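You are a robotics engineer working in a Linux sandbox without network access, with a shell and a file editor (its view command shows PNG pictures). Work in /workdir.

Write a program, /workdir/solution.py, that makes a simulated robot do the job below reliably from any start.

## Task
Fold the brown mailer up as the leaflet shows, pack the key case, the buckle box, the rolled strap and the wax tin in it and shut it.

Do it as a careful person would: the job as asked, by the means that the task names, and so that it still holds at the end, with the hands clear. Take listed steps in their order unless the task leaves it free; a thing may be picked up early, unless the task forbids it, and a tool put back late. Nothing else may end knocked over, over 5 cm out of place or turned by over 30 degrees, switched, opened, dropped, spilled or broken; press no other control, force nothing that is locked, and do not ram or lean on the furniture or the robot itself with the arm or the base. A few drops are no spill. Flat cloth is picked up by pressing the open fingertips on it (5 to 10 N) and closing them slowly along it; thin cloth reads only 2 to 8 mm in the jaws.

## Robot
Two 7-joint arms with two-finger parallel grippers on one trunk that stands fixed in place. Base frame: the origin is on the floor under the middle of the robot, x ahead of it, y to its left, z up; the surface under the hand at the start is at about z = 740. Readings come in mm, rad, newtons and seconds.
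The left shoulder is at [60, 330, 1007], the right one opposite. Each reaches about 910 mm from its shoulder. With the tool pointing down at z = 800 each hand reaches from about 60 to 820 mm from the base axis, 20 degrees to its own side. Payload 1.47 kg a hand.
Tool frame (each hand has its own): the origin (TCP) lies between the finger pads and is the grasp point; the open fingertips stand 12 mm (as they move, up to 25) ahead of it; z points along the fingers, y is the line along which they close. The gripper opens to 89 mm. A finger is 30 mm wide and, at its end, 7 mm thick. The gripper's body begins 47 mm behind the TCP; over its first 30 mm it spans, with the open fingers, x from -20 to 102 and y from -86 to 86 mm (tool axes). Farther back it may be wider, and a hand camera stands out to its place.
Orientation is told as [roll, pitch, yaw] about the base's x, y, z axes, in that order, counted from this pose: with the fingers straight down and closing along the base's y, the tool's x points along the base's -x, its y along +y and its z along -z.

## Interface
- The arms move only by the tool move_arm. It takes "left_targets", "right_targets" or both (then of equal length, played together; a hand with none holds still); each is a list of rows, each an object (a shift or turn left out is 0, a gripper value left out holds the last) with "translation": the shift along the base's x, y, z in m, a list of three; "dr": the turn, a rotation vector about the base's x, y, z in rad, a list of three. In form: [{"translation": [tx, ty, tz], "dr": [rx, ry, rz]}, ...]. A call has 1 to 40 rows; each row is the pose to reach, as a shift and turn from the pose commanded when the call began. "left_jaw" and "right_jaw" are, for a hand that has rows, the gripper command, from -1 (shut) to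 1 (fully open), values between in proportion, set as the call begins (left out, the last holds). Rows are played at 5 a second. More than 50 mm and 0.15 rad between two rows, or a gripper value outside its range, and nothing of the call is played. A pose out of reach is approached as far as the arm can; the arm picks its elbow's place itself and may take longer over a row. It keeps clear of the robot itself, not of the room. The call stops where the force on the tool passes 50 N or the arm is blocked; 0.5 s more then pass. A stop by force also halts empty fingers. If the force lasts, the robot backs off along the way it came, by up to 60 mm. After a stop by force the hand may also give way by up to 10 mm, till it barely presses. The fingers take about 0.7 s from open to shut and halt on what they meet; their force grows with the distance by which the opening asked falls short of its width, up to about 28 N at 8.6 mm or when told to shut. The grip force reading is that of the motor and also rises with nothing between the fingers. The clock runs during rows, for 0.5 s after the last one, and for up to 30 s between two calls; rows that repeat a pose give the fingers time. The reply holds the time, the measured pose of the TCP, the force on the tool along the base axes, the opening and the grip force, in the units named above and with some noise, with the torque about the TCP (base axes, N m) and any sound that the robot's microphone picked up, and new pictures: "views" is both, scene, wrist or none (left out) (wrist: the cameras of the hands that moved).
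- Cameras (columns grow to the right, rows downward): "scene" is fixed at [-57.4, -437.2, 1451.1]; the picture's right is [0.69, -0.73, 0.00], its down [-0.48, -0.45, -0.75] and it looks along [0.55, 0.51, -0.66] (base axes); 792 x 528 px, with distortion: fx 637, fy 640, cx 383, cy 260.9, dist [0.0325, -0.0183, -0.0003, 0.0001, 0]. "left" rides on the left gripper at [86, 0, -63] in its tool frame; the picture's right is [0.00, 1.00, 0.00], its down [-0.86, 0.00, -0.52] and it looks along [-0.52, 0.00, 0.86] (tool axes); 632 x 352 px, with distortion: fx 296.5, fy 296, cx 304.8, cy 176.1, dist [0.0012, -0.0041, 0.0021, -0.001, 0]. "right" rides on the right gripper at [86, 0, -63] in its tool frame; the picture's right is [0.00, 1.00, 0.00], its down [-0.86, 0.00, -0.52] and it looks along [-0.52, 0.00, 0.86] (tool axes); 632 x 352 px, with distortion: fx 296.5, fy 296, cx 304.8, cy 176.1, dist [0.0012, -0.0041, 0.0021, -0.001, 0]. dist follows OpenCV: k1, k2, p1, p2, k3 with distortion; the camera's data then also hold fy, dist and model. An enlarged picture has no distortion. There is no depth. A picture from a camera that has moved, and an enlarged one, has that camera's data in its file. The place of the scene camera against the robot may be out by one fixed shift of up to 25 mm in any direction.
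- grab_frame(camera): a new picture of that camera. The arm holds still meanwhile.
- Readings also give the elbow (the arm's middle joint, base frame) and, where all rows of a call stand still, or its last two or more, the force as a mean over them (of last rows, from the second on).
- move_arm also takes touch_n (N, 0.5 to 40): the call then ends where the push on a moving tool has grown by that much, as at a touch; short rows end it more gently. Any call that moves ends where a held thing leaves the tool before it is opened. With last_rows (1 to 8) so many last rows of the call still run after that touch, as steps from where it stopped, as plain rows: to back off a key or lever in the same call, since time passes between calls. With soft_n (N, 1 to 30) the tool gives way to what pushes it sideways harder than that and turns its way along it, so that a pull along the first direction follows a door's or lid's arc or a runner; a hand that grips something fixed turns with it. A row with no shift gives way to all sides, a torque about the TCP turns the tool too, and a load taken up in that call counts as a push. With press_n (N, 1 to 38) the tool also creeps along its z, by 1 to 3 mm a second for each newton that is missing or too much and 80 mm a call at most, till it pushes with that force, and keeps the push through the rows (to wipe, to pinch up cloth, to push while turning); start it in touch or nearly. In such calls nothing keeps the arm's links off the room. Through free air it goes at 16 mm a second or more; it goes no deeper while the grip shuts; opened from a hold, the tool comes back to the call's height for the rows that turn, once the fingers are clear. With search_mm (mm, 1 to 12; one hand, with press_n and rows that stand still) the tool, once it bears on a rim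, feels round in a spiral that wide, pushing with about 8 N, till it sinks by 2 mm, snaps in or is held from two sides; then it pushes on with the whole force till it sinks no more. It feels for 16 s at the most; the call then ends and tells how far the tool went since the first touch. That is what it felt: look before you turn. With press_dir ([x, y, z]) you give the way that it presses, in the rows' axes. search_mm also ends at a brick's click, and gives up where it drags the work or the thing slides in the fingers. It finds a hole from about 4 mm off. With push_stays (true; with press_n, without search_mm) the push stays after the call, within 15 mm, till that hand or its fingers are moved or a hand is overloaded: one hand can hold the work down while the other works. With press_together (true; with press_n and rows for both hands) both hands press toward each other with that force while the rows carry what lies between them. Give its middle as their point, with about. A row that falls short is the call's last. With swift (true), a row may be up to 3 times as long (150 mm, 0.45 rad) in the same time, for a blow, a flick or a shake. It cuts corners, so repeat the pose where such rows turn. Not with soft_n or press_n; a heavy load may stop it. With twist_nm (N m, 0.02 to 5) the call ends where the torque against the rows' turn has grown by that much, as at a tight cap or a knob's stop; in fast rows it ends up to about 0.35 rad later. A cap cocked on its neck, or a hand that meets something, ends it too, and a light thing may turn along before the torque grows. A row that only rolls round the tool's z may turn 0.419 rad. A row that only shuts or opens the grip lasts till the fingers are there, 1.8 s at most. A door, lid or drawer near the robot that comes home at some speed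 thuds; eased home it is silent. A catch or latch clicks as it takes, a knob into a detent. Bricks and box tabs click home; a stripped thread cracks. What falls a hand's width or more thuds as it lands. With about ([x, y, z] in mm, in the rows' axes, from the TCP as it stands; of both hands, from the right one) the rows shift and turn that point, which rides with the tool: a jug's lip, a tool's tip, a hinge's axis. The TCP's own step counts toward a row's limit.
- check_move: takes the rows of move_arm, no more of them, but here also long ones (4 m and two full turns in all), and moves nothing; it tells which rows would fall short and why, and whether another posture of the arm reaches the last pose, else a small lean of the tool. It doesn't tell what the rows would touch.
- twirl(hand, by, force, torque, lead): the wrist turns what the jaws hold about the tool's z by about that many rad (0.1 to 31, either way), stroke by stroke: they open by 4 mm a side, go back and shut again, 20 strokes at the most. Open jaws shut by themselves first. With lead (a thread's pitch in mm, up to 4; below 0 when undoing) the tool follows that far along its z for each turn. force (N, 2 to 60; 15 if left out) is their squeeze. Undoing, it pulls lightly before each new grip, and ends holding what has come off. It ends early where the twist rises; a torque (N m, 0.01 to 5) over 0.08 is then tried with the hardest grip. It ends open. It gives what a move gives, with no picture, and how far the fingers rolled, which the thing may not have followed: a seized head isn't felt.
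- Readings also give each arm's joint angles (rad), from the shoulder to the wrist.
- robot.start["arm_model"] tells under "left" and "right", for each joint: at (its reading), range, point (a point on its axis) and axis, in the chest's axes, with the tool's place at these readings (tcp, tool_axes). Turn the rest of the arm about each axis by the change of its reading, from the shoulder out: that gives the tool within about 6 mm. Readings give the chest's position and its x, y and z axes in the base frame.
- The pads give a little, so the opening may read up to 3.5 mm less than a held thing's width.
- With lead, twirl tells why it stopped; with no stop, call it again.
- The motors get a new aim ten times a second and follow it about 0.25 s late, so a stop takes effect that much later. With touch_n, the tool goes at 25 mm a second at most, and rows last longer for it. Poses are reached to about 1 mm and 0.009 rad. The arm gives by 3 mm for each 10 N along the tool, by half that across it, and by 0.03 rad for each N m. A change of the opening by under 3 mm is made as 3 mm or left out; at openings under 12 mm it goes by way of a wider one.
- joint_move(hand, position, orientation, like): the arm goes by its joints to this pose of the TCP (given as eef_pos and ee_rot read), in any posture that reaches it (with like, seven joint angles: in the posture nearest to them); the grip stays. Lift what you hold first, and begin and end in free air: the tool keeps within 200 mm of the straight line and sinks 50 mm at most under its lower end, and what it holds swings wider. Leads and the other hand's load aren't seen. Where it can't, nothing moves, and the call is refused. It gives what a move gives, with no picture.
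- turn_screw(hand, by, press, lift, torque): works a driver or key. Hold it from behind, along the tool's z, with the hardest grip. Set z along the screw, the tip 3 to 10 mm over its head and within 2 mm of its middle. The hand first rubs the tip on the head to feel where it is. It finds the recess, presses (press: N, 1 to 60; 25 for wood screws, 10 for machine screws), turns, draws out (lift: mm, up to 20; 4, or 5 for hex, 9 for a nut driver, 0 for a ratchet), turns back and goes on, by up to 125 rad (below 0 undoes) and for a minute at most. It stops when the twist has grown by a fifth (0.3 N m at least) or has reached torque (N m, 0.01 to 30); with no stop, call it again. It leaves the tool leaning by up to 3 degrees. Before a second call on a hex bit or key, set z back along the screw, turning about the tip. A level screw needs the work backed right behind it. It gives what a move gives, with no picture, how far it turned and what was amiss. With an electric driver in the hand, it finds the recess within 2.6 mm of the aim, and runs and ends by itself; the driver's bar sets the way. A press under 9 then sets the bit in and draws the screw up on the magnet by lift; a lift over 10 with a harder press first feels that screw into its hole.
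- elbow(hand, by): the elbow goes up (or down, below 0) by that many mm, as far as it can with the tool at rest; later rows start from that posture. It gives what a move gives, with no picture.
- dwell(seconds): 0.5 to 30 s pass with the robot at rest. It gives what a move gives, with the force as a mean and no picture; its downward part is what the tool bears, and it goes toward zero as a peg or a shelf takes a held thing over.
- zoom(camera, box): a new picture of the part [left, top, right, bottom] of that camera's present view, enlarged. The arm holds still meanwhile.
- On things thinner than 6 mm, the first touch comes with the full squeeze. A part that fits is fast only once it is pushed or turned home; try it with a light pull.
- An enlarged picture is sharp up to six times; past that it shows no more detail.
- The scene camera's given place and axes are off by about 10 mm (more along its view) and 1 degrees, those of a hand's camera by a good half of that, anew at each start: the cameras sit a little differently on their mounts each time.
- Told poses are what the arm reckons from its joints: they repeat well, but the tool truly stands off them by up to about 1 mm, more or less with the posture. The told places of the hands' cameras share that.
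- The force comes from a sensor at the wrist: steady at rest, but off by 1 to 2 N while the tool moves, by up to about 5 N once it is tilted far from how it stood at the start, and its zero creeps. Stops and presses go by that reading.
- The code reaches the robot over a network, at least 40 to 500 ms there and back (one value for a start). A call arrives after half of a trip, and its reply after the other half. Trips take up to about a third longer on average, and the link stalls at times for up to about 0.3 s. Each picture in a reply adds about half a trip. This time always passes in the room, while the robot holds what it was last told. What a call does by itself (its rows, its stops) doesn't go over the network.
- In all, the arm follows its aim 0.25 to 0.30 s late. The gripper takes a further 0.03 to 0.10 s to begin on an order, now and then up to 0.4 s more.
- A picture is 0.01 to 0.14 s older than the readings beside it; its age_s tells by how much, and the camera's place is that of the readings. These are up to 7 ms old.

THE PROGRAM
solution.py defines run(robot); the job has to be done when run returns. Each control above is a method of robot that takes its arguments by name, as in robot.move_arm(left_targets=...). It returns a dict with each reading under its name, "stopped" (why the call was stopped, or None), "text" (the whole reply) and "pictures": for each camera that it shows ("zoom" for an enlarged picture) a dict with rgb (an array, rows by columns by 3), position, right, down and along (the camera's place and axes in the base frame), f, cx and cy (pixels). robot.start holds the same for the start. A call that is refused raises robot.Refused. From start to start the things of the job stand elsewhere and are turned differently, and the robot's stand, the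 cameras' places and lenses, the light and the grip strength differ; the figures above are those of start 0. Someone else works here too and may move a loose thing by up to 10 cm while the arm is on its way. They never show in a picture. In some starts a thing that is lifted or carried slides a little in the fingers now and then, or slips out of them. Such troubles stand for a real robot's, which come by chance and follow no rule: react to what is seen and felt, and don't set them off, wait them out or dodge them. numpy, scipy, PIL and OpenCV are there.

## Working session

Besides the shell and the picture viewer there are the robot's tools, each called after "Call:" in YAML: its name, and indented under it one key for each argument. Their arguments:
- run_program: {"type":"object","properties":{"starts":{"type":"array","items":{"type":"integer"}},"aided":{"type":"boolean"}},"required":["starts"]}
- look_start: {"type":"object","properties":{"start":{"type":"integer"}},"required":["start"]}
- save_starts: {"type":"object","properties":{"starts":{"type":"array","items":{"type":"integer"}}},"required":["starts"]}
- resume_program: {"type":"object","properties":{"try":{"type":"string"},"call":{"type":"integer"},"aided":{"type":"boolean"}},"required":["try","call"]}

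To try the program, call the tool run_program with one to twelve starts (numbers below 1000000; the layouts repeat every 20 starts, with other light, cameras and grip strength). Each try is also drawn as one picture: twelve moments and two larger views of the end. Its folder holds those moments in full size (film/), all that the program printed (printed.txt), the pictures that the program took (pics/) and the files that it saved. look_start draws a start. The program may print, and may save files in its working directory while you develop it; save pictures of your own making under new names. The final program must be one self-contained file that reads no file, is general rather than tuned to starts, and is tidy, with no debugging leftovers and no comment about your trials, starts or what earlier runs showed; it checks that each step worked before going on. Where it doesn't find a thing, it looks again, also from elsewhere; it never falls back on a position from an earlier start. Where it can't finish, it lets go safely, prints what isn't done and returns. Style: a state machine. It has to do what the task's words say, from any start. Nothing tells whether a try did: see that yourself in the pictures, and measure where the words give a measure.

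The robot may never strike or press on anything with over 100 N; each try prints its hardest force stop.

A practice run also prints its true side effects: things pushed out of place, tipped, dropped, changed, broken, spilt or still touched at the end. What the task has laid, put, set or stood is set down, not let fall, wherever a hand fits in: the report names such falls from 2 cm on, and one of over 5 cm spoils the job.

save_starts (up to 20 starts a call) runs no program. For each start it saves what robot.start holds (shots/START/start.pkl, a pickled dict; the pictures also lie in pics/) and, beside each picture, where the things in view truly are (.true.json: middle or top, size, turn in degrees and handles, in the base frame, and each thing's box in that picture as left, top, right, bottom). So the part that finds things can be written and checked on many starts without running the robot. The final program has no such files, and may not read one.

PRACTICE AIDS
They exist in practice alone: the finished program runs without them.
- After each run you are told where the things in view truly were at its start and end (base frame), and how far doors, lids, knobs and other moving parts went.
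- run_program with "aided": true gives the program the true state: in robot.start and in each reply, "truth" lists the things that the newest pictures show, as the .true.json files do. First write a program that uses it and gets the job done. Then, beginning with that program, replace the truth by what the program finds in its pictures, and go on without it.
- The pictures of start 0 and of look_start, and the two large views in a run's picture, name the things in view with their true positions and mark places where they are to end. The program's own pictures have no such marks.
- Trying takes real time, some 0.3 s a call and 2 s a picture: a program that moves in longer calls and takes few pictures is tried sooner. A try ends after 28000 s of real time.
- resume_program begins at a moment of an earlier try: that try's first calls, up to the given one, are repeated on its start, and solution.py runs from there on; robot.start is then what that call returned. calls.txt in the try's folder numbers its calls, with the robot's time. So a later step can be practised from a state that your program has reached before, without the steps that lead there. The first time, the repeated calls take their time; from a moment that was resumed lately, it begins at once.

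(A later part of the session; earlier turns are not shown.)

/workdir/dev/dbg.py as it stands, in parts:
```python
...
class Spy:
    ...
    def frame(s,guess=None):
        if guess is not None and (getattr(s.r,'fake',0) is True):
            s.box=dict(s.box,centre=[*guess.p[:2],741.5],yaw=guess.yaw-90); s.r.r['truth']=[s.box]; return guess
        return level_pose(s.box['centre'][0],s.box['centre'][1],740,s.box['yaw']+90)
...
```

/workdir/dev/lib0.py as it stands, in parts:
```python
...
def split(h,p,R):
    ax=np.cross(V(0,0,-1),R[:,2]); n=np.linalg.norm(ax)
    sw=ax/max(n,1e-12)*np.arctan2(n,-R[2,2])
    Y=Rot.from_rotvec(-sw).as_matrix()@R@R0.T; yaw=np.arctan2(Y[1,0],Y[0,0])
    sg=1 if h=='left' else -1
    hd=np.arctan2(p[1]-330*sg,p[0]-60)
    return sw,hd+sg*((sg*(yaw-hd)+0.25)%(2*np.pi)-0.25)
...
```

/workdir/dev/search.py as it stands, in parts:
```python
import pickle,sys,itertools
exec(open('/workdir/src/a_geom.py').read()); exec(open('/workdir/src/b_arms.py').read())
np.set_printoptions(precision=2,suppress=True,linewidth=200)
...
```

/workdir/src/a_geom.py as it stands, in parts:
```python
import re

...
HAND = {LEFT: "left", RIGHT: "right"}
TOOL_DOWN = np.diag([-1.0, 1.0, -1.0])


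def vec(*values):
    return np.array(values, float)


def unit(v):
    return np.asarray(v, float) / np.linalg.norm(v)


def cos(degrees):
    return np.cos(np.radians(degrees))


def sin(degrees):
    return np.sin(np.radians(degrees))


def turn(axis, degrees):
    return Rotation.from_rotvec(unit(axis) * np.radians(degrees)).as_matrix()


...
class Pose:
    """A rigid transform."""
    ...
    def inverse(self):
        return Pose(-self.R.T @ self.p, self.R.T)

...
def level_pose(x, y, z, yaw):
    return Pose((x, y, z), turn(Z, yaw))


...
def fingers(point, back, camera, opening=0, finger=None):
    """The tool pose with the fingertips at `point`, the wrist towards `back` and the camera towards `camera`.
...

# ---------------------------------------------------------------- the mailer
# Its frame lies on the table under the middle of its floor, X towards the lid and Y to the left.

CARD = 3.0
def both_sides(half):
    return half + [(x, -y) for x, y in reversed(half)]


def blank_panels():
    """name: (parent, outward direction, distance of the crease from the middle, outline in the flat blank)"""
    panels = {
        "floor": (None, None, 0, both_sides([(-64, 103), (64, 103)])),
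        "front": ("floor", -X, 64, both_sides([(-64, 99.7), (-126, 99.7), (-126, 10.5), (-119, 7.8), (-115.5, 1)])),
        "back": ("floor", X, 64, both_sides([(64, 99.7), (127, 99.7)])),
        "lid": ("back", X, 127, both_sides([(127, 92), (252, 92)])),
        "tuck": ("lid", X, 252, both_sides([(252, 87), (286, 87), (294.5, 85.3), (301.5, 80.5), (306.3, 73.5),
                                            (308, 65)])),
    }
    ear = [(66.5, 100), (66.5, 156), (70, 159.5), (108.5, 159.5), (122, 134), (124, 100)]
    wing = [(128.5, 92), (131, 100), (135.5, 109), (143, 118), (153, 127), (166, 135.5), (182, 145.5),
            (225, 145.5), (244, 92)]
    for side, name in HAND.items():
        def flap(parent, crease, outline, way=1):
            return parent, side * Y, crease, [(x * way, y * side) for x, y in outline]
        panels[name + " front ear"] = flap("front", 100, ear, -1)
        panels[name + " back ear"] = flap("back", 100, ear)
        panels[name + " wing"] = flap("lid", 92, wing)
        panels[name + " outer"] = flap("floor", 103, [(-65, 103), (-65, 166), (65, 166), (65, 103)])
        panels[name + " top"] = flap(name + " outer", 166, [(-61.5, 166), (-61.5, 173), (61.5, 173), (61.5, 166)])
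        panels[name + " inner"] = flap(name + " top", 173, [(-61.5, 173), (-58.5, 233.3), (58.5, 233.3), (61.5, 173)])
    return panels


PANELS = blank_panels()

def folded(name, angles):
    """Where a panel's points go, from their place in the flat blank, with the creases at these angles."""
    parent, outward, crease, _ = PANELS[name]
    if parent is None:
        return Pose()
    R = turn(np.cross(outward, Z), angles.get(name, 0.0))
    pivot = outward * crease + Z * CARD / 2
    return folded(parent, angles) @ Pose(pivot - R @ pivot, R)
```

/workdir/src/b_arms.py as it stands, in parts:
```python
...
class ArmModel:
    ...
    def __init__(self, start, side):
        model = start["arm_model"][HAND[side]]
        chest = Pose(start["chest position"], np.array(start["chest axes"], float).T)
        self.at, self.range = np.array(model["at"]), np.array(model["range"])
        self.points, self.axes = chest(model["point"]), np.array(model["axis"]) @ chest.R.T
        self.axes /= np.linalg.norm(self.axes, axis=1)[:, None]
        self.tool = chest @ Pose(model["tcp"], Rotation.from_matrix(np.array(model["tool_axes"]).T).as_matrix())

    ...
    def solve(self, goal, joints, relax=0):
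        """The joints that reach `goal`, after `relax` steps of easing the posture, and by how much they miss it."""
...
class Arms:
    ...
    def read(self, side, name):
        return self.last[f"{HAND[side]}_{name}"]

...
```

View /workdir/pics/m0.png

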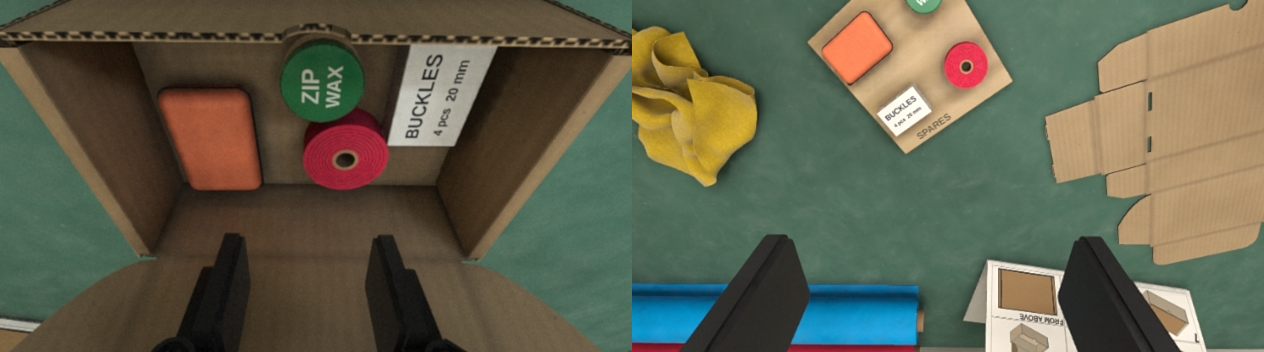

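```bash
cd /workdir; python3 - <<'EOF'
s=open('src/a_geom.py').read()
s=s.replace('''    return Rotation.from_rotvec(unit(axis) * np.radians(degrees)).as_matrix()
''','''    return cv2.Rodrigues(unit(axis) * np.radians(degrees))[0]
''')
i=s.index('def folded(')
s=s[:i]+'''def folded(name, angles):
    """Where a panel's points go, from their place in the flat blank, with the creases at these angles."""
    parent, outward, crease, _ = PANELS[name]
    if parent is None:
        return Pose()
    R = turn(vec(outward[1], -outward[0], 0), angles.get(name, 0.0))
    pivot = outward * crease + Z * CARD / 2
    return folded(parent, angles) @ Pose(pivot - R @ pivot, R)
'''
s=s.replace('''        "front": ("floor", -X, 64, both_sides([(-64, 99.7), (-126, 99.7), (-126, 10.5), (-119, 7.8), (-115.5, 1)])),''','''        "front": ("floor", -X, 64, both_sides([(-64, 99.7), (-126, 99.7), (-126, 10.5), (-119, 7.8), (-115.5, 1)])),''')
s=s.replace('''TOOL_DOWN = np.diag([-1.0, 1.0, -1.0])
''','''TOOL_DOWN = np.diag([-1.0, 1.0, -1.0])
TABLE = 740.0
''')
s=s.replace('''

# ---------------------------------------------------------------- the mailer''','''

def viewing(target, back, camera, distance):
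    """The tool pose whose camera looks at `target` from `distance` towards `back`, on the hand's side `camera`."""
    eye = fingers(target, back, camera).R
    R = eye @ turn(Y, 31.2)
    return Pose(target - eye[:, 2] * distance - R @ vec(86, 0, -63), R)


# ---------------------------------------------------------------- the mailer''')
open('src/a_geom.py','w').write(s)
EOF
cat > src/c_vision.py <<'EOF'

# ---------------------------------------------------------------- seeing


class View:
    """A picture, its camera and the colour of each pixel as hue shares that hardly change with the light."""

    def __init__(self, name, picture):
        self.name = name
        axes = np.column_stack([picture["right"], picture["down"], picture["along"]])
        self.told = self.camera = Pose(picture["position"], Rotation.from_matrix(axes).as_matrix())
        self.focus = vec(picture["f"], picture.get("fy", picture["f"]))
        self.middle, self.dist = vec(picture["cx"], picture["cy"]), picture.get("dist", np.zeros(5))
        rgb = cv2.GaussianBlur(picture["rgb"].astype(np.float32), (0, 0), 0.7)
        red, green, blue = np.moveaxis(rgb, 2, 0)
        self.light = red + green + blue + 1
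        self.warmth = red - green
        self.red, self.yellow = 100 * self.warmth / self.light, 100 * (green - blue) / self.light
        lit = self.light > 75
        card = lit & (self.red > 3) & (self.red < 14) & (self.yellow > 5) & (self.yellow < 15)
        table = lit & (self.red < -5) & (self.red > -17) & (self.yellow > 1.5) & (self.yellow < 12)
        self.kind = card.astype(np.float32) - table  # 1 card, -1 table, 0 anything else

    def mount(self, error):
        """Corrects the camera's told place by a shift and a turn in its own axes."""
        self.camera = self.told @ Pose(error[:3], cv2.Rodrigues(np.radians(error[3:]))[0])

    def project(self, points):
        seen = self.camera.inverse()(points)
        flat = np.clip(seen[..., :2] / np.maximum(seen[..., 2:], 5), -6, 6)
        r2 = np.minimum((flat ** 2).sum(-1, keepdims=True), 2)
        k1, k2, p1, p2, k3 = self.dist
        skew = 2 * flat * (flat @ vec(p2, p1))[..., None] + r2 * vec(p2, p1)
        return (flat * (1 + r2 * (k1 + r2 * (k2 + r2 * k3))) + skew) * self.focus + self.middle

    def cover(self, outlines):
        """The pixels that polygons cover."""
        mask = np.zeros(self.kind.shape, np.uint8)
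        for outline in outlines:
            cv2.fillPoly(mask, [np.round(outline * 8).astype(np.int32)], 1, shift=3)
        return mask


def sample(image, pixels):
    pixels = pixels.astype(np.float32)
    return cv2.remap(image, pixels[..., 0], pixels[..., 1], cv2.INTER_LINEAR, borderValue=0)


def climb(score, start, steps, halvings):
    """The values near `start` with the highest score, by steps along each of them in turn."""
    best, top, steps = np.array(start, float), score(np.array(start, float)), np.diag(steps).astype(float)
    for _ in range(halvings + 1):
        gained = True
        while gained:
            gained = False
            for step in (*steps, *-steps):
                while step.any() and (value := score(best + step)) > top:
                    best, top, gained = best + step, value, True
        steps /= 2
    return best, top


class TableMap:
    """A grid over the table, 4 mm to a cell."""

    CELL = 4.0
    CORNER = vec(60, -560)
    SHAPE = (240, 320)

    @classmethod
    def points(cls, height):
        cells = np.moveaxis(np.indices(cls.SHAPE), 0, -1)
        return np.dstack([cells * cls.CELL + cls.CORNER, np.full(cls.SHAPE, height)])

    @classmethod
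    def cells(cls, points):
        """The (column, row) of each point."""
        return ((points[..., :2] - cls.CORNER) / cls.CELL)[..., ::-1]

    @classmethod
    def peak(cls, values):
        return vec(*np.unravel_index(values.argmax(), values.shape)) * cls.CELL + cls.CORNER


def rim_samples(outline, spacing=7):
    """Points along a panel's outline, and the outward direction at each."""
    corners = np.array([(x, y, 0) for x, y in outline], float)
    ends = np.roll(corners, -1, axis=0)
    way = np.sign(np.cross(corners, ends)[:, 2].sum())
    points, normals = [], []
    for a, b in zip(corners, ends):
        count = int(np.linalg.norm(b - a) / spacing)
        points += [a + (b - a) * (k + 0.5) / count for k in range(count)]
        normals += [way * np.cross(unit(b - a), Z)] * count
    return np.array(points), np.array(normals)


RIMS = {name: rim_samples(panel[3]) for name, panel in PANELS.items()}
FACES = {name: np.array([[(x, y, z) for x, y in panel[3]] for z in (0, CARD)]) for name, panel in PANELS.items()}


class Mailer:
    """Where the mailer is (x, y, yaw) and how far its creases are folded."""

    def __init__(self, place, angles):
        self.place, self.angles = np.array(place, float), dict(angles)
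        self.frame = level_pose(*self.place[:2], TABLE, self.place[2])

    def changed(self, angles):
        return Mailer(self.place, {**self.angles, **angles})

    def moved(self, place):
        return Mailer(place, self.angles)

    @cached_property
    def panels(self):
        return {name: self.frame @ folded(name, self.angles) for name in PANELS}

    def cover(self, view):
        faces = [face for name, pose in self.panels.items() for face in pose(FACES[name])]
        return view.cover(np.split(view.project(np.vstack(faces)), np.cumsum([len(face) for face in faces])[:-1]))

    def overlap(self, views):
        """The card that this shape covers in the pictures less the bare table that it covers, in pixels."""
        return sum(float(view.kind[self.cover(view) > 0].sum()) for view in views)

    def edges(self, view, reach):
        """Points of the outline against the table: (panel, point in the blank, outward in the picture, pixel seen)."""
        cover, steps, found = self.cover(view).astype(np.float32), np.arange(-reach - 3, reach + 3.1, 0.5), []
        for name, pose in self.panels.items():
            points, normals = RIMS[name]
            eye = pose.inverse()(view.camera.p) - points
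            points = points + Z * CARD * ((eye[:, 2] > 0) != ((eye * normals).sum(1) > 0))[:, None]
            pixels = view.project(pose(points))
            along = view.project(pose(points + np.cross(normals, Z))) - pixels
            out = along[:, ::-1] * vec(1, -1) / (np.linalg.norm(along, axis=1, keepdims=True) + 1e-9)
            covered = sample(cover, pixels[:, None] + out[:, None] * vec(-4, -2, 2, 4)[:, None])
            way = covered @ vec(0.5, 0.5, -0.5, -0.5)
            line = pixels[:, None] + (out * np.sign(way)[:, None])[:, None] * steps[:, None]
            warmth, kind = sample(view.warmth, line), sample(view.kind, line)
            fall = (warmth[:, 3:-9] - warmth[:, 9:-3]) * (kind[:, 1:-11] > 0.5) * (kind[:, 12:] < -0.5)
            for row in np.flatnonzero((np.abs(way) > 0.9) & (fall.max(1) > 8)):
                near = slice(fall[row].argmax() + 2, fall[row].argmax() + 11)
                slope = np.maximum(-np.diff(warmth[row, near]), 0) ** 2
                offset = (steps[near][1:] - 0.25) @ slope / slope.sum()
                normal = out[row] * np.sign(way[row])
                found.append((name, points[row], normal, pixels[row] + normal * offset))
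        return found


def fit(mailer, views, loose=(), mounts=None, reaches=(6, 3, 2)):
    """Fits the mailer's place, its `loose` creases and, if given, the cameras' `mounts` to the outlines seen.

    Returns the mailer and the outline points that agree with it.
    """
    cameras = list(mounts or ())
    start = np.concatenate([mailer.place, [mailer.angles[name] for name in loose], *[mounts[name] for name in cameras]])
    doubt = vec(10, 10, 3, *[4] * len(loose), *[5, 5, 5, 0.5, 0.5, 0.5] * len(cameras))

    def shape(values):
        for name, error in zip(cameras, values[3 + len(loose):].reshape(-1, 6)):
            mounts[name] = error
            for view in views:
                if view.name == name:
                    view.mount(error)
        return mailer.moved(values[:3]).changed(dict(zip(loose, values[3:])))

    def misses(values):
        panels = shape(values).panels
        poses = np.array([np.column_stack([pose.R, pose.p]) for pose in panels.values()])
        return np.concatenate([((view.project(np.einsum("nij,nj->ni", poses[panel], points)) - seen) * out).sum(1)
                               for view, panel, points, out, seen in matches])

    values, agreeing = start.copy(), 0
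    for reach in reaches:
        matches = []
        for view in views:
            if found := shape(values).edges(view, reach):
                names, points, out, seen = zip(*found)
                matches.append((view, [list(PANELS).index(name) for name in names],
                                np.column_stack([points, np.ones(len(points))]), np.array(out), np.array(seen)))
        if not matches:
            break
        miss = misses(values)
        J = np.column_stack([(misses(values + 0.01 * step) - miss) / 0.01 for step in np.diag(doubt)])
        change = np.zeros(len(values))
        for _ in range(8):
            weight = 1 / (1 + ((miss + J @ change) / (reach / 3)) ** 2)
            change = -np.linalg.solve(J.T @ (J * weight[:, None]) + np.eye(len(values)),
                                      J.T @ (miss * weight) + (values - start) / doubt)
        values = values + change * doubt
        agreeing = int((np.abs(miss + J @ change) < 1).sum())
    return shape(values), agreeing


def search(mailer, views, step):
    """Slides and turns the mailer's shape to where it covers most card."""
    return mailer.moved(climb(lambda place: mailer.moved(place).overlap(views), mailer.place,
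                              (step, step, step / 4), int(np.log2(step / 2)))[0])


def find_blank(views):
    """The flat blank's rough place, from no more than the pictures."""
    points = TableMap.points(TABLE)
    card = sum(sample(view.kind, view.project(points)) for view in views)
    middle = TableMap.peak(cv2.GaussianBlur(np.clip(card, -0.3, 1), (0, 0), 110 / TableMap.CELL))
    flat = dict.fromkeys(PANELS, 0.0)
    guesses = [Mailer((*middle - 57 * vec(cos(yaw), sin(yaw)), yaw), flat) for yaw in range(-180, 180, 15)]
    guesses.sort(key=lambda guess: -guess.overlap(views))
    return max((search(guess, views, 32) for guess in guesses[:3]), key=lambda guess: guess.overlap(views))
EOF
sed -i 's/^import re$/import re\nfrom functools import cached_property/' src/a_geom.py
cat > dev/vis.py <<'EOF'
import glob,pickle,json,time,sys
for f in ('a_geom','b_arms','c_vision'): exec(open(f'/workdir/src/{f}.py').read())
from PIL import Image
np.set_printoptions(precision=2, suppress=True, linewidth=200)
def tplace(b): return vec(b['centre'][0],b['centre'][1],b['yaw']+90)
def draw(m,v,rgb,s=1):
    im=cv2.resize(rgb,None,fx=s,fy=s,interpolation=cv2.INTER_CUBIC)
    for n,p in m.panels.items():
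        cv2.polylines(im,[np.round(((v.project(p(FACES[n].mean(0)))+.5)*s-.5)*8).astype(np.int32)],True,(0,0,255),1,cv2.LINE_AA,3)
    for n,pt,o,seen in m.edges(v,2): cv2.circle(im,tuple(np.round((seen+.5)*s-.5).astype(int)),1,(255,255,0),-1)
    return im
EOF
cat > dev/v1.py <<'EOF'
exec(open('/workdir/dev/vis.py').read())
for st in range(20):
    s=pickle.load(open(f'shots/{st}/start.pkl','rb'))
    T={t['name']:t for f in glob.glob(f'shots/{st}/pics/*.true.json') for t in json.load(open(f))['things']}
    t0=time.time(); m=find_blank([View(k,p) for k,p in s['pictures'].items()]); print(st,np.round(m.place-tplace(T['brown mailer'])).astype(int),'%.1f'%(time.time()-t0),end=' | ')
print()
for st in (0,1,4,7,13,19):
    d=pickle.load(open(f'runs/055_start{st}/cal.pkl','rb'))
    V=[View(HAND[p['side']],p) for p in d['shots'] if p['side'] and p['tag']!='start']
    t0=time.time(); m=find_blank(V[:2]); m0=m.place; t1=time.time(); mounts={'left':np.zeros(6),'right':np.zeros(6)}
    m,n=fit(m,V,mounts=mounts,reaches=(12,6,3,2)); t2=time.time()
    print(st,m0-tplace(d['box']),m.place-tplace(d['box']),n,mounts,'%.1f %.1f'%(t1-t0,t2-t1))
    print('   ',*[fit(m,[v])[0].place-m.place for v in V])
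EOF
python3 dev/v1.py
```

```text
0 [ 2 -2  0] 2.1 | 1 [-4  0  0] 2.4 | 2 [ 1 -2  0] 2.1 | 3 [-8  2  0] 2.1 | 4 [3 2 0] 2.3 | 5 [9 1 0] 2.4 | 6 [0 2 0] 2.1 | 7 [  4 -11   0] 1.9 | 8 [-6  2  0] 2.2 | 9 [1 2 1] 2.0 | 10 [ 5 -4  0] 1.8 | 11 [-2 -2  0] 2.3 | 12 [-3  0  0] 2.1 | 13 [ 1 -6  0] 2.3 | 14 [-6 -3  0] 2.3 | 15 [6 5 0] 2.4 | 16 [ 2 -2  0] 2.1 | 17 [ -6 -14   0] 1.9 | 18 [1 3 0] 1.9 | 19 [-3  3  1] 2.0 | 
0 [ 3.64 -3.5   0.  ] [ 1.09 -0.37 -0.22] 1150 {'left': array([ 2.16, -2.3 , -3.41, -0.21, -0.16, -0.14]), 'right': array([ 7.  ,  5.04, -4.41, -0.33, -0.57,  0.17])} 1.5 1.1
    [-0.14 -0.21 -0.04] [-0.18  0.75  0.01] [ 0.11 -0.11  0.  ] [-0.03 -0.14  0.  ] [ 0.13 -0.02 -0.03] [-0.08  0.21  0.01]
1 [3.64 4.5  0.  ] [-0.65 -0.6  -0.58] 1138 {'left': array([-1.45,  0.54,  4.26, -0.42, -0.14,  0.19]), 'right': array([ 2.76, -2.83,  4.55, -0.16,  0.31,  0.88])} 1.7 1.0
    [-0.22  0.41 -0.1 ] [0.56 0.48 0.  ] [-0.26 -0.   -0.01] [-0.4  -0.09  0.04] [ 0.44 -0.11 -0.01] [ 0.11 -0.45  0.04]
4 [ 5. -2.  0.] [ 0.97 -0.12 -0.73] 1158 {'left': array([ 0.92, -1.96, -1.95,  0.07, -0.52,  0.41]), 'right': array([ 2.01, -0.87, -1.34, -0.56,  0.12,  0.64])} 1.3 1.0
    [-0.45 -0.15 -0.03] [ 0.17  1.06 -0.01] [-0.01 -0.15 -0.03] [-0.25 -0.32  0.03] [ 0.24  0.19 -0.03] [ 0.36 -0.11  0.03]
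7 [-4.06  1.25  0.  ] [-1.03 -1.63 -0.13] 1083 {'left': array([ 3.43,  1.8 ,  8.55,  0.25,  0.22, -0.52]), 'right': array([  2.02,  -5.59, -12.29,  -0.36,   0.18,  -0.81])} 1.2 1.0
    [ 0.3  -0.73  0.05] [-0.34  0.63 -0.04] [0.16 0.02 0.01] [ 0.19 -0.33  0.1 ] [ 0.08 -0.1  -0.03] [-0.37  0.21 -0.  ]
13 [ 3.   2.  -0.5] [-0.04 -0.67  0.17] 1184 {'left': array([ -3.23,   6.16, -12.43,   0.32,   0.17,  -0.65]), 'right': array([-0.1 , -3.42,  7.55,  0.09,  0.33, -0.27])} 1.4 0.9
    [ 0.45  0.14 -0.06] [-0.28 -0.23  0.04] [0.18 0.42 0.04] [ 0.07  0.26 -0.03] [-0.01 -0.19 -0.02] [-0.35 -0.31  0.03]
19 [0.94 3.25 0.5 ] [-0.39  0.    0.43] 1073 {'left': array([ 2.4 ,  2.76,  8.89, -0.44, -0.44, -0.53]), 'right': array([-0.89,  3.41,  9.45,  0.8 ,  0.39, -0.08])} 1.5 1.0
    [ 0.08 -0.29 -0.03] [-0.29  0.33 -0.06] [ 0.19 -0.78  0.05] [ 0.59 -0.38  0.16] [-0.09  0.17  0.01] [-0.22  0.47 -0.02]
```

```bash
cd /workdir; cat > dev/v2.py <<'EOF'
exec(open('/workdir/dev/vis.py').read())
import collections
from scipy.optimize import least_squares
TR={0:[(453,189),(516,-5),(390,383),(505,28),(400,351)],4:[(400,254),(407,50),(394,458),(406,84),(395,424)],7:[(381,316),(429,117),(333,514),(421,151),(341,481)],13:[(380,258),(351,56),(409,460),(356,90),(405,426)],19:[(550,254),(571,51),(528,457),(568,85),(532,423)]}
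res=collections.defaultdict(list)
for st,P in TR.items():
    P=np.array(P,float); d_=(P[2]-P[1])+(P[4]-P[3])*.83; place=vec(*P.mean(0),np.degrees(np.arctan2(-d_[0],d_[1])))
    d=pickle.load(open(f'runs/055_start{st}/cal.pkl','rb'))
    V=[View(HAND[p['side']],p) for p in d['shots'] if p['side'] and p['tag']!='start']
    m=Mailer(place,dict.fromkeys(PANELS,0.)); mounts={'left':np.zeros(6),'right':np.zeros(6)}
    m2,n=fit(m,V,mounts=mounts,reaches=(12,6,3,2)); print(st,place,m2.place-place)
    for v in sorted(V,key=lambda v:v.name):
        E=m2.edges(v,2); pts=np.array([m.panels[e[0]](e[1]) for e in E]); out=np.array([e[2] for e in E]); seen=np.array([e[3] for e in E]); keep=v.camera
        def f(x): v.mount(x); return ((v.project(pts)-seen)*out).sum(1)
        r=least_squares(f,np.zeros(6),loss='soft_l1',f_scale=.5); print('   ',v.name[0],r.x,len(E),'rms %.2f'%r.fun.std())
        dist=np.linalg.norm(pts-v.camera.p,axis=1)/296
        for e,x,k in zip(E,r.fun,dist):
            i=np.linalg.norm(RIMS[e[0]][0][:,:2]-e[1][:2],axis=1).argmin(); nn=RIMS[e[0]][1][i]
            sd=-1 if e[1][1]<0 else 1
            res[(e[0].replace('left ','').replace('right ',''),round(nn[0],1),round(nn[1]*sd,1))].append(-x*k)
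        v.camera=keep
print('; '.join(f"{k} {np.median(v):.2f}" for k,v in sorted(res.items()) if len(v)>20))
EOF
python3 dev/v2.py
```

```text
0 [452.8 189.2  18. ] [ 1.29 -0.56 -0.22]
    l [-0.3  -2.83 -4.26 -0.14  0.03 -0.31] 215 rms 0.33
    l [ 1.9  -1.23 -3.5  -0.21 -0.27 -0.36] 181 rms 0.50
    l [ 4.58 -1.7  -3.5  -0.27 -0.32 -0.33] 208 rms 0.44
    r [ 8.83  4.76 -4.43 -0.41 -0.62 -0.09] 204 rms 0.26
    r [ 5.57  6.08 -3.53 -0.36 -0.53 -0.07] 182 rms 0.47
    r [ 5.05  4.07 -4.39 -0.34 -0.47 -0.05] 209 rms 0.45
4 [400.4  254.     1.84] [ 0.57 -0.12 -0.56]
    l [-0.73 -2.53 -2.49  0.11 -0.26 -0.11] 207 rms 0.27
    l [-0.45 -0.48 -2.25  0.25 -0.46 -0.16] 195 rms 0.50
    l [ 0.84 -0.72 -2.15  0.09 -0.54 -0.13] 200 rms 0.34
    r [ 2.3  -1.98 -1.61 -0.73  0.21  0.08] 229 rms 0.57
    r [ 0.81 -1.08 -0.88 -0.67  0.19  0.06] 182 rms 0.45
    r [-1.59 -2.49 -0.7  -0.64  0.45  0.08] 217 rms 0.44
7 [381.   315.8   13.61] [-1.02 -1.43  0.26]
    l [ 0.98  0.14  8.78  0.19  0.54 -0.14] 166 rms 0.28
    l [ 3.    1.22  8.64  0.27  0.15 -0.23] 186 rms 0.57
    l [ 5.5   1.79  8.93  0.11 -0.1  -0.18] 159 rms 0.40
    r [  2.81  -6.24 -11.68  -0.44  -0.05  -0.66] 227 rms 0.40
    r [  1.78  -4.96 -11.74  -0.16   0.08  -0.59] 195 rms 0.48
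    r [  0.52  -6.02 -11.76  -0.34   0.49  -0.57] 208 rms 0.40
13 [380.2  258.    -8.22] [-0.24 -0.67  0.39]
    l [ -4.13   3.09 -11.94  -0.01   0.2   -0.26] 195 rms 0.26
    l [ -2.96   6.   -12.53   0.28   0.17  -0.23] 200 rms 0.45
    l [ -0.81   5.57 -12.09   0.25  -0.1   -0.25] 216 rms 0.41
    r [ 0.71 -3.03  7.54  0.12  0.13  0.11] 226 rms 0.47
    r [-0.37 -3.05  7.44  0.18  0.32  0.09] 197 rms 0.41
    r [-0.11 -3.82  7.79  0.09  0.41  0.14] 212 rms 0.42
19 [549.8  254.     6.06] [-0.19  0.    0.37]
    l [ 2.84  2.39  9.25 -0.43 -0.51 -0.17] 184 rms 0.29
    l [ 3.34  2.32  8.69 -0.49 -0.67 -0.14] 172 rms 0.52
    l [ 3.87  2.43  9.16 -0.57 -0.58  0.  ] 199 rms 0.38
    r [0.25 4.42 9.35 0.96 0.19 0.16] 206 rms 0.39
    r [-0.13  5.26  9.86  1.08  0.31  0.24] 173 rms 0.54
    r [-1.93  4.81 10.06  0.91  0.55  0.24] 199 rms 0.41
('back ear', np.float64(-0.0), np.float64(1.0)) -0.28; ('back ear', np.float64(0.9), np.float64(0.5)) 0.22; ('back ear', np.float64(1.0), np.float64(0.1)) 0.56; ('front', np.float64(-1.0), np.float64(0.0)) 0.23; ('front', np.float64(-0.9), np.float64(-0.5)) -0.42; ('front', np.float64(-0.4), np.float64(-0.9)) -0.41; ('front ear', np.float64(-1.0), np.float64(0.1)) 0.08; ('front ear', np.float64(-0.9), np.float64(0.5)) -0.26; ('front ear', np.float64(0.0), np.float64(1.0)) -0.49; ('inner', np.float64(-1.0), np.float64(0.0)) -0.55; ('inner', np.float64(-0.0), np.float64(1.0)) -0.06; ('inner', np.float64(1.0), np.float64(0.0)) -0.15; ('lid', np.float64(-0.0), np.float64(1.0)) 0.37; ('outer', np.float64(-1.0), np.float64(-0.0)) 0.13; ('outer', np.float64(1.0), np.float64(-0.0)) 0.37; ('top', np.float64(-1.0), np.float64(-0.0)) -0.52; ('top', np.float64(1.0), np.float64(-0.0)) -0.09; ('tuck', np.float64(-0.0), np.float64(1.0)) 0.32; ('tuck',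 np.float64(0.2), np.float64(1.0)) 0.08; ('tuck', np.float64(0.6), np.float64(0.8)) 0.02; ('tuck', np.float64(0.8), np.float64(0.6)) -0.31; ('tuck', np.float64(1.0), np.float64(-0.0)) -0.44; ('tuck', np.float64(1.0), np.float64(0.2)) -0.45; ('wing', np.float64(-0.9), np.float64(0.4)) 0.48; ('wing', np.float64(-0.8), np.float64(0.6)) 0.83; ('wing', np.float64(-0.7), np.float64(0.7)) 0.87; ('wing', np.float64(-0.5), np.float64(0.8)) 0.78; ('wing', np.float64(-0.0), np.float64(1.0)) -0.03; ('wing', np.float64(0.9), np.float64(0.3)) 0.33
```

```bash
cd /workdir; python3 - <<'EOF'
s=open('src/a_geom.py').read()
s=s.replace('''flap(name + " top", 173, [(-61.5, 173), (-58.5, 233.3), (58.5, 233.3), (61.5, 173)])''','''flap(name + " top", 173, inner + [(-x, y) for x, y in reversed(inner)])''')
s=s.replace('''    for side, name in HAND.items():
        def flap''','''    inner = [(61.5, 173), (58.5, 233.3), (46, 233.3), (44.5, 236), (22.5, 236), (21, 233.3)]
    for side, name in HAND.items():
        def flap''')
open('src/a_geom.py','w').write(s)
EOF
cat > dev/v3.py <<'EOF'
exec(open('/workdir/dev/vis.py').read())
from scipy.optimize import least_squares
TR={0:[(453,189),(516,-5),(390,383),(505,28),(400,351)],4:[(400,254),(407,50),(394,458),(406,84),(395,424)],7:[(381,316),(429,117),(333,514),(421,151),(341,481)],13:[(380,258),(351,56),(409,460),(356,90),(405,426)],19:[(550,254),(571,51),(528,457),(568,85),(532,423)]}
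keys={}; rows=[]; 
def key(n,c):
    n=n.replace('left ','').replace('right ',''); return keys.setdefault((n,round(float(c[0]),1),round(abs(float(c[1])),1)),len(keys))
for k,(st,P) in enumerate(TR.items()):
    P=np.array(P,float); d_=(P[2]-P[1])+(P[4]-P[3])*.83; place=vec(*P.mean(0),np.degrees(np.arctan2(-d_[0],d_[1])))
    d=pickle.load(open(f'runs/055_start{st}/cal.pkl','rb'))
    V=[View(HAND[p['side']],p) for p in d['shots'] if p['side'] and p['tag']!='start']
    mounts={'left':np.zeros(6),'right':np.zeros(6)}
    m,n=fit(Mailer(place,dict.fromkeys(PANELS,0.)),V,mounts=mounts,reaches=(12,6,3,2)); print(st,m.place-place,n)
    for v in V:
        E=m.edges(v,2); loc=np.array([e[1] for e in E]); out=np.array([e[2] for e in E]); seen=np.array([e[3] for e in E])
        def f(x,dl=0):
            v.mount(mounts[v.name]+x[3:9]); return ((v.project(m.moved(m.place+x[:3]).frame(loc+dl))-seen)*out).sum(1)
        r0=f(np.zeros(9)); J=np.column_stack([(f(e*.01)-r0)/.01 for e in np.eye(9)]); gx,gy,gz=[f(np.zeros(9),a)-r0 for a in(X,Y,Z)]
        for i,e in enumerate(E):
            o=np.array(PANELS[e[0]][3],float); b=np.roll(o,-1,0); fr=np.clip(((e[1][:2]-o)*(b-o)).sum(1)/((b-o)**2).sum(1),0,1); j=np.linalg.norm(o+(b-o)*fr[:,None]-e[1][:2],axis=1).argmin()
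            row={('p',k,a):J[i,a] for a in range(3)}; row.update({('m',k,v.name,a):J[i,3+a] for a in range(6)}); row['bias']=1; row['z%d'%e[1][2]]=gz[i]
            for c,w in((o[j],1-fr[j]),(b[j],fr[j])):
                q=key(e[0],c); row['x',q]=row.get(('x',q),0)+w*gx[i]; row['y',q]=row.get(('y',q),0)+w*gy[i]*np.sign(c[1])
            rows.append((row,r0[i],1))
    for a,sd in enumerate((.4,.4,.08)): rows.append(({('p',k,a):.3/sd*3},(m.place-place)[a]*.3/sd*3,0))
cols={c:i for i,c in enumerate({c:0 for r in rows for c in r[0]})}; A=np.zeros((len(rows),len(cols))); b=np.array([r[1] for r in rows]); rob=np.array([r[2] for r in rows])
for i,r in enumerate(rows):
    for c,w in r[0].items(): A[i,cols[c]]=w
lam=np.array([1. if c[0] in 'xy' and isinstance(c,tuple) else 1e-3 for c in cols]); x=np.zeros(len(cols))
for _ in range(8):
    w=1/(1+rob*((b+A@x)/.5)**2); x=-np.linalg.solve(A.T@(A*w[:,None])+np.diag(lam),A.T@(b*w))
print('rms',b.std(),(b+A@x).std(),np.median(abs(b)),np.median(abs(b+A@x)),{c:round(x[i],2) for c,i in cols.items() if isinstance(c,str)})
for n in sorted({k[0] for k in keys}): print(n,*[f"({k[1]},{k[2]}){x[cols['x',q]]:+.1f}{x[cols['y',q]]:+.1f}" for k,q in sorted(keys.items()) if k[0]==n])
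EOF
python3 dev/v3.py
```

```text
0 [ 1.28 -0.57 -0.21] 1175
4 [ 0.57 -0.09 -0.53] 1194
7 [-1.02 -1.32  0.25] 1113
13 [-0.26 -0.72  0.41] 1197
19 [-0.19 -0.01  0.36] 1090
rms 0.39832046503988167 0.27850143297547986 0.2514522580077939 0.16227104414951224 {'bias': np.float64(0.27), 'z3': np.float64(-0.17), 'z0': np.float64(1.4)}
back ear (70.0,159.5)+0.0-0.1 (108.5,159.5)+0.3-0.1 (122.0,134.0)+0.5+0.2 (124.0,100.0)+0.6+0.0
front (-126.0,10.5)-0.5+0.5 (-126.0,99.7)-0.4+0.0 (-119.0,7.8)+0.2+0.6 (-115.5,1.0)+0.0+0.0
front ear (-124.0,100.0)-0.4+0.0 (-122.0,134.0)-0.2+0.3 (-108.5,159.5)-0.1-0.1 (-70.0,159.5)+0.0-0.1
inner (-61.5,173.0)+0.5-0.0 (-58.5,233.3)+0.5+0.1 (-46.0,233.3)-0.0+0.2 (-44.5,236.0)-0.0+0.1 (-22.5,236.0)-0.0-0.0 (-21.0,233.3)-0.0+0.2 (21.0,233.3)-0.0+0.2 (22.5,236.0)-0.0+0.0 (44.5,236.0)-0.0+0.1 (46.0,233.3)-0.0+0.1 (58.5,233.3)-0.3+0.1 (61.5,173.0)-0.3-0.0
lid (127.0,92.0)-0.0+0.0 (252.0,92.0)-0.4+0.4
outer (-65.0,103.0)+0.0-0.0 (-65.0,166.0)+0.0+0.1 (65.0,103.0)+0.0+0.0 (65.0,166.0)+0.2+0.1
top (-61.5,166.0)+0.5-0.0 (-61.5,173.0)+0.5-0.0 (61.5,166.0)-0.1+0.0 (61.5,173.0)-0.1+0.0
tuck (252.0,87.0)-0.0+0.2 (286.0,87.0)-0.0+0.2 (294.5,85.3)-0.0-0.1 (301.5,80.5)-0.0-0.0 (306.3,73.5)-0.1-0.1 (308.0,65.0)-0.3-0.0
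wing (131.0,100.0)+0.0-0.0 (135.5,109.0)-0.2+0.2 (143.0,118.0)-0.4+0.4 (153.0,127.0)-0.3+0.4 (166.0,135.5)-0.4+0.7 (182.0,145.5)-0.0-0.0 (225.0,145.5)+0.5+0.1 (244.0,92.0)+0.6+0.2
```

```bash
cd /workdir; python3 - <<'EOF'
s=open('src/a_geom.py').read()
s=s.replace("(-126, 99.7), (-126, 10.5)","(-126.3, 99.7), (-126.3, 11)").replace("(122, 134), (124, 100)","(122.4, 134.2), (124.5, 100)").replace("(108.5, 159.5)","(108.7, 159.4)")
s=s.replace("(135.5, 109), (143, 118), (153, 127), (166, 135.5), (182, 145.5),","(135.3, 109.2), (142.6, 118.4), (152.7, 127.4), (165.6, 136.2), (182, 145.5),").replace("(225, 145.5), (244, 92)","(225.4, 145.5), (244.5, 92)")
s=s.replace("(61.5, 173), (58.5, 233.3), (46, 233.3), (44.5, 236), (22.5, 236), (21, 233.3)","(61, 173), (58, 233.5), (46, 233.5), (44.5, 236), (22.5, 236), (21, 233.5)")
s=s.replace("[(-61.5, 166), (-61.5, 173), (61.5, 173), (61.5, 166)]","[(-61, 166), (-61, 173), (61, 173), (61, 166)]")
open('src/a_geom.py','w').write(s)
s=open('src/c_vision.py').read()
s=s.replace('''            points = points + Z * CARD * ((eye[:, 2] > 0) != ((eye * normals).sum(1) > 0))[:, None]
''','''            # Where the dark cut edge shows, the outline seems to lie halfway down it.
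            points = points + Z * CARD * np.where((eye * normals).sum(1) > 0, 0.5, eye[:, 2] > 0)[:, None]
''')
s=s.replace("offset = (steps[near][1:] - 0.25) @ slope / slope.sum()","offset = (steps[near][1:] - 0.5) @ slope / slope.sum()")
open('src/c_vision.py','w').write(s)
EOF
sed -i "s/'z%d'%e\[1\]\[2\]/'z%d'%round(e[1][2])/" dev/v3.py; python3 dev/v3.py | head -6; python3 dev/v2.py | head -14
```

```text
0 [ 1.22 -0.56 -0.2 ] 1179
4 [ 0.53 -0.02 -0.57] 1215
7 [-1.16 -1.27  0.32] 1120
13 [-0.33 -0.72  0.43] 1213
19 [-0.06  0.01  0.35] 1110
rms 0.30995316114679144 0.2769842620582077 0.1809974599105055 0.16595637794026666 {'bias': np.float64(0.02), 'z3': np.float64(-0.17), 'z2': np.float64(-0.07)}
0 [452.8 189.2  18. ] [ 1.22 -0.56 -0.2 ]
    l [ 0.52 -2.69 -5.23 -0.18 -0.05 -0.34] 211 rms 0.15
    l [ 1.43 -1.35 -4.95 -0.23 -0.2  -0.37] 180 rms 0.15
    l [ 3.31 -0.81 -4.88 -0.17 -0.17 -0.34] 203 rms 0.15
    r [ 7.78  5.2  -5.49 -0.42 -0.52 -0.03] 202 rms 0.14
    r [ 6.27  5.99 -4.87 -0.38 -0.61 -0.09] 179 rms 0.15
    r [ 6.38  5.01 -5.71 -0.23 -0.62 -0.04] 205 rms 0.14
4 [400.4  254.     1.84] [ 0.53 -0.02 -0.57]
    l [-0.31 -1.78 -3.65  0.13 -0.31 -0.15] 205 rms 0.14
    l [-0.71 -1.09 -3.47  0.17 -0.42 -0.17] 192 rms 0.14
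    l [-0.02 -0.36 -3.47  0.15 -0.43 -0.16] 199 rms 0.14
    r [ 1.69 -2.07 -2.63 -0.78  0.26  0.11] 224 rms 0.15
    r [ 0.86 -1.11 -2.27 -0.66  0.17  0.08] 182 rms 0.16
    r [-0.39 -1.9  -2.16 -0.57  0.31  0.1 ] 214 rms 0.14
```

```bash
cd /workdir; python3 - <<'EOF'
s=open('src/c_vision.py').read()
i=s.index('def fit('); j=s.index('def search(')
s=s[:i]+'''def fit(mailer, views, loose=(), mounts=None, reaches=(6, 3, 2)):
    """Fits the mailer's place, its `loose` creases and, if given, the cameras' `mounts` to the outlines seen.

    Each view may be off a little more, as the arm is. Returns the mailer and how many points agree with it.
    """
    cameras, first = list(mounts or ()), 3 + len(loose)
    start = np.concatenate([mailer.place, [mailer.angles[name] for name in loose],
                            np.zeros(6 * len(views) + 6 * len(cameras))])
    doubt = vec(10, 10, 3, *[4] * len(loose), *([0.3] * 3 + [0.04] * 3) * len(views),
                *([5] * 3 + [0.5] * 3) * len(cameras))

    @lru_cache(maxsize=4)
    def shape(*values):
        return mailer.moved(values[:3]).changed(dict(zip(loose, values[3:])))

    def apply(values):
        errors = values[first:].reshape(-1, 6)
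        if cameras:
            mounts.update(zip(cameras, errors[len(views):]))
        for view, error in zip(views, errors):
            view.correct(error + (mounts[view.name] if cameras else view.mount))
        return shape(*values[:first])

    def misses(values):
        poses = np.array([np.column_stack([pose.R, pose.p]) for pose in apply(values).panels.values()])
        return np.concatenate([((view.project(np.einsum("nij,nj->ni", poses[panel], points)) - seen) * out).sum(1)
                               for view, panel, points, out, seen in matches])

    values, agreeing = start.copy(), 0
    for reach in reaches:
        matches = []
        for view in views:
            if found := apply(values).edges(view, reach):
                names, points, out, seen = zip(*found)
                matches.append((view, [list(PANELS).index(name) for name in names],
                                np.column_stack([points, np.ones(len(points))]), np.array(out), np.array(seen)))
        if not matches:
            break
        miss = misses(values)
        J = np.column_stack([(misses(values + 0.01 * step) - miss) / 0.01 for step in np.diag(doubt)])
        change = np.zeros(len(values))
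        for _ in range(8):
            weight = 1 / (1 + ((miss + J @ change) / (reach / 3)) ** 2)
            change = -np.linalg.solve(J.T @ (J * weight[:, None]) + np.eye(len(values)),
                                      J.T @ (miss * weight) + (values - start) / doubt)
        values = values + change * doubt
        agreeing = int((np.abs(miss + J @ change) < 1).sum())
    return apply(values), agreeing


'''+s[j:]
s=s.replace('''    def __init__(self, name, picture):
        self.name = name
''','''    def __init__(self, name, picture, mount=np.zeros(6)):
        self.name, self.mount = name, mount
''').replace('''        self.told = self.camera = Pose(picture["position"], Rotation.from_matrix(axes).as_matrix())
''','''        self.told = Pose(picture["position"], Rotation.from_matrix(axes).as_matrix())
        self.correct(mount)
''').replace("def mount(self, error)","def correct(self, error)")
open('src/c_vision.py','w').write(s)
EOF
sed -i 's/^from functools import cached_property/from functools import cached_property, lru_cache/' src/a_geom.py
cat > dev/v1.py <<'EOF'
src=open('/workdir/dev/vis.py').read(); exec(src)
TR={0:[(453,189),(516,-5),(390,383),(505,28),(400,351)],4:[(400,254),(407,50),(394,458),(406,84),(395,424)],7:[(381,316),(429,117),(333,514),(421,151),(341,481)],13:[(380,258),(351,56),(409,460),(356,90),(405,426)],19:[(550,254),(571,51),(528,457),(568,85),(532,423)]}
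for rep in ('[0.3] * 3 + [0.04] * 3','[0.6] * 3 + [0.1] * 3','[0.3] * 3 + [0.15] * 3','[1] * 3 + [0.05] * 3'):
  exec(open('src/c_vision.py').read().replace('[0.3] * 3 + [0.04] * 3',rep)); print(rep)
  for st,P in TR.items():
    P=np.array(P,float); d_=(P[2]-P[1])+(P[4]-P[3])*.83; place=vec(*P.mean(0),np.degrees(np.arctan2(-d_[0],d_[1])))
    d=pickle.load(open(f'runs/055_start{st}/cal.pkl','rb')); S=[p for p in d['shots'] if p['side'] and p['tag']!='start']
    V=[View(HAND[p['side']],p) for p in S]
    t1=time.time(); mounts={'left':np.zeros(6),'right':np.zeros(6)}
    m,n=fit(Mailer(place+vec(3,3,.5),dict.fromkeys(PANELS,0.)),V,mounts=mounts,reaches=(12,5,2)); t2=time.time()
    V=[View(HAND[p['side']],p,mounts[HAND[p['side']]]) for p in S]
    print('  ',st,m.place-place,n,'%.1f'%(t2-t1),fit(m,V[:2])[0].place-place)
EOF
python3 dev/v1.py
```

```text
[0.3] * 3 + [0.04] * 3
   0 [ 1.23 -0.55 -0.12] 1181 0.9 [ 1.18 -0.33 -0.12]
   4 [ 0.48 -0.53 -0.09] 1212 0.8 [ 0.37 -0.25 -0.09]
   7 [-0.6  -0.7  -0.03] 1123 1.7 [-0.55 -0.59 -0.06]
   13 [-0.15 -0.19  0.07] 1226 1.1 [ 0.03 -0.24  0.04]
   19 [-0.02 -0.02  0.17] 1115 1.1 [-0.14  0.15  0.11]
[0.6] * 3 + [0.1] * 3
   0 [ 1.21 -0.41 -0.12] 1180 1.1 [ 1.19 -0.21 -0.11]
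   4 [ 0.52 -0.43 -0.01] 1215 1.6 [ 0.4  -0.22 -0.  ]
   7 [-0.09 -0.21 -0.14] 1122 2.0 [-0.08  0.01 -0.17]
   13 [ 0.13 -0.06 -0.04] 1225 1.3 [ 0.26 -0.03 -0.06]
   19 [-0.03  0.15  0.1 ] 1116 1.4 [-0.13  0.29  0.05]
[0.3] * 3 + [0.15] * 3
   0 [ 1.19 -0.29 -0.07] 1181 2.1 [ 1.24 -0.1  -0.06]
   4 [ 0.55 -0.27  0.07] 1215 1.2 [ 0.45 -0.11  0.08]
   7 [ 0.22  0.05 -0.16] 1120 2.0 [ 0.17  0.22 -0.18]
   13 [ 0.28  0.03 -0.09] 1226 1.7 [ 0.3   0.13 -0.12]
   19 [-0.08  0.34  0.1 ] 1117 1.8 [-0.14  0.48  0.05]
[1] * 3 + [0.05] * 3
   0 [ 1.23 -0.48 -0.13] 1180 1.9 [ 1.21 -0.32 -0.13]
   4 [ 0.48 -0.52 -0.08] 1213 1.9 [ 0.37 -0.25 -0.09]
   7 [-0.5  -0.51 -0.08] 1124 1.3 [-0.48 -0.31 -0.11]
   13 [-0.07 -0.17  0.03] 1225 1.5 [ 0.12 -0.22  0.02]
   19 [0.01 0.01 0.14] 1116 2.1 [-0.17  0.16  0.09]
```

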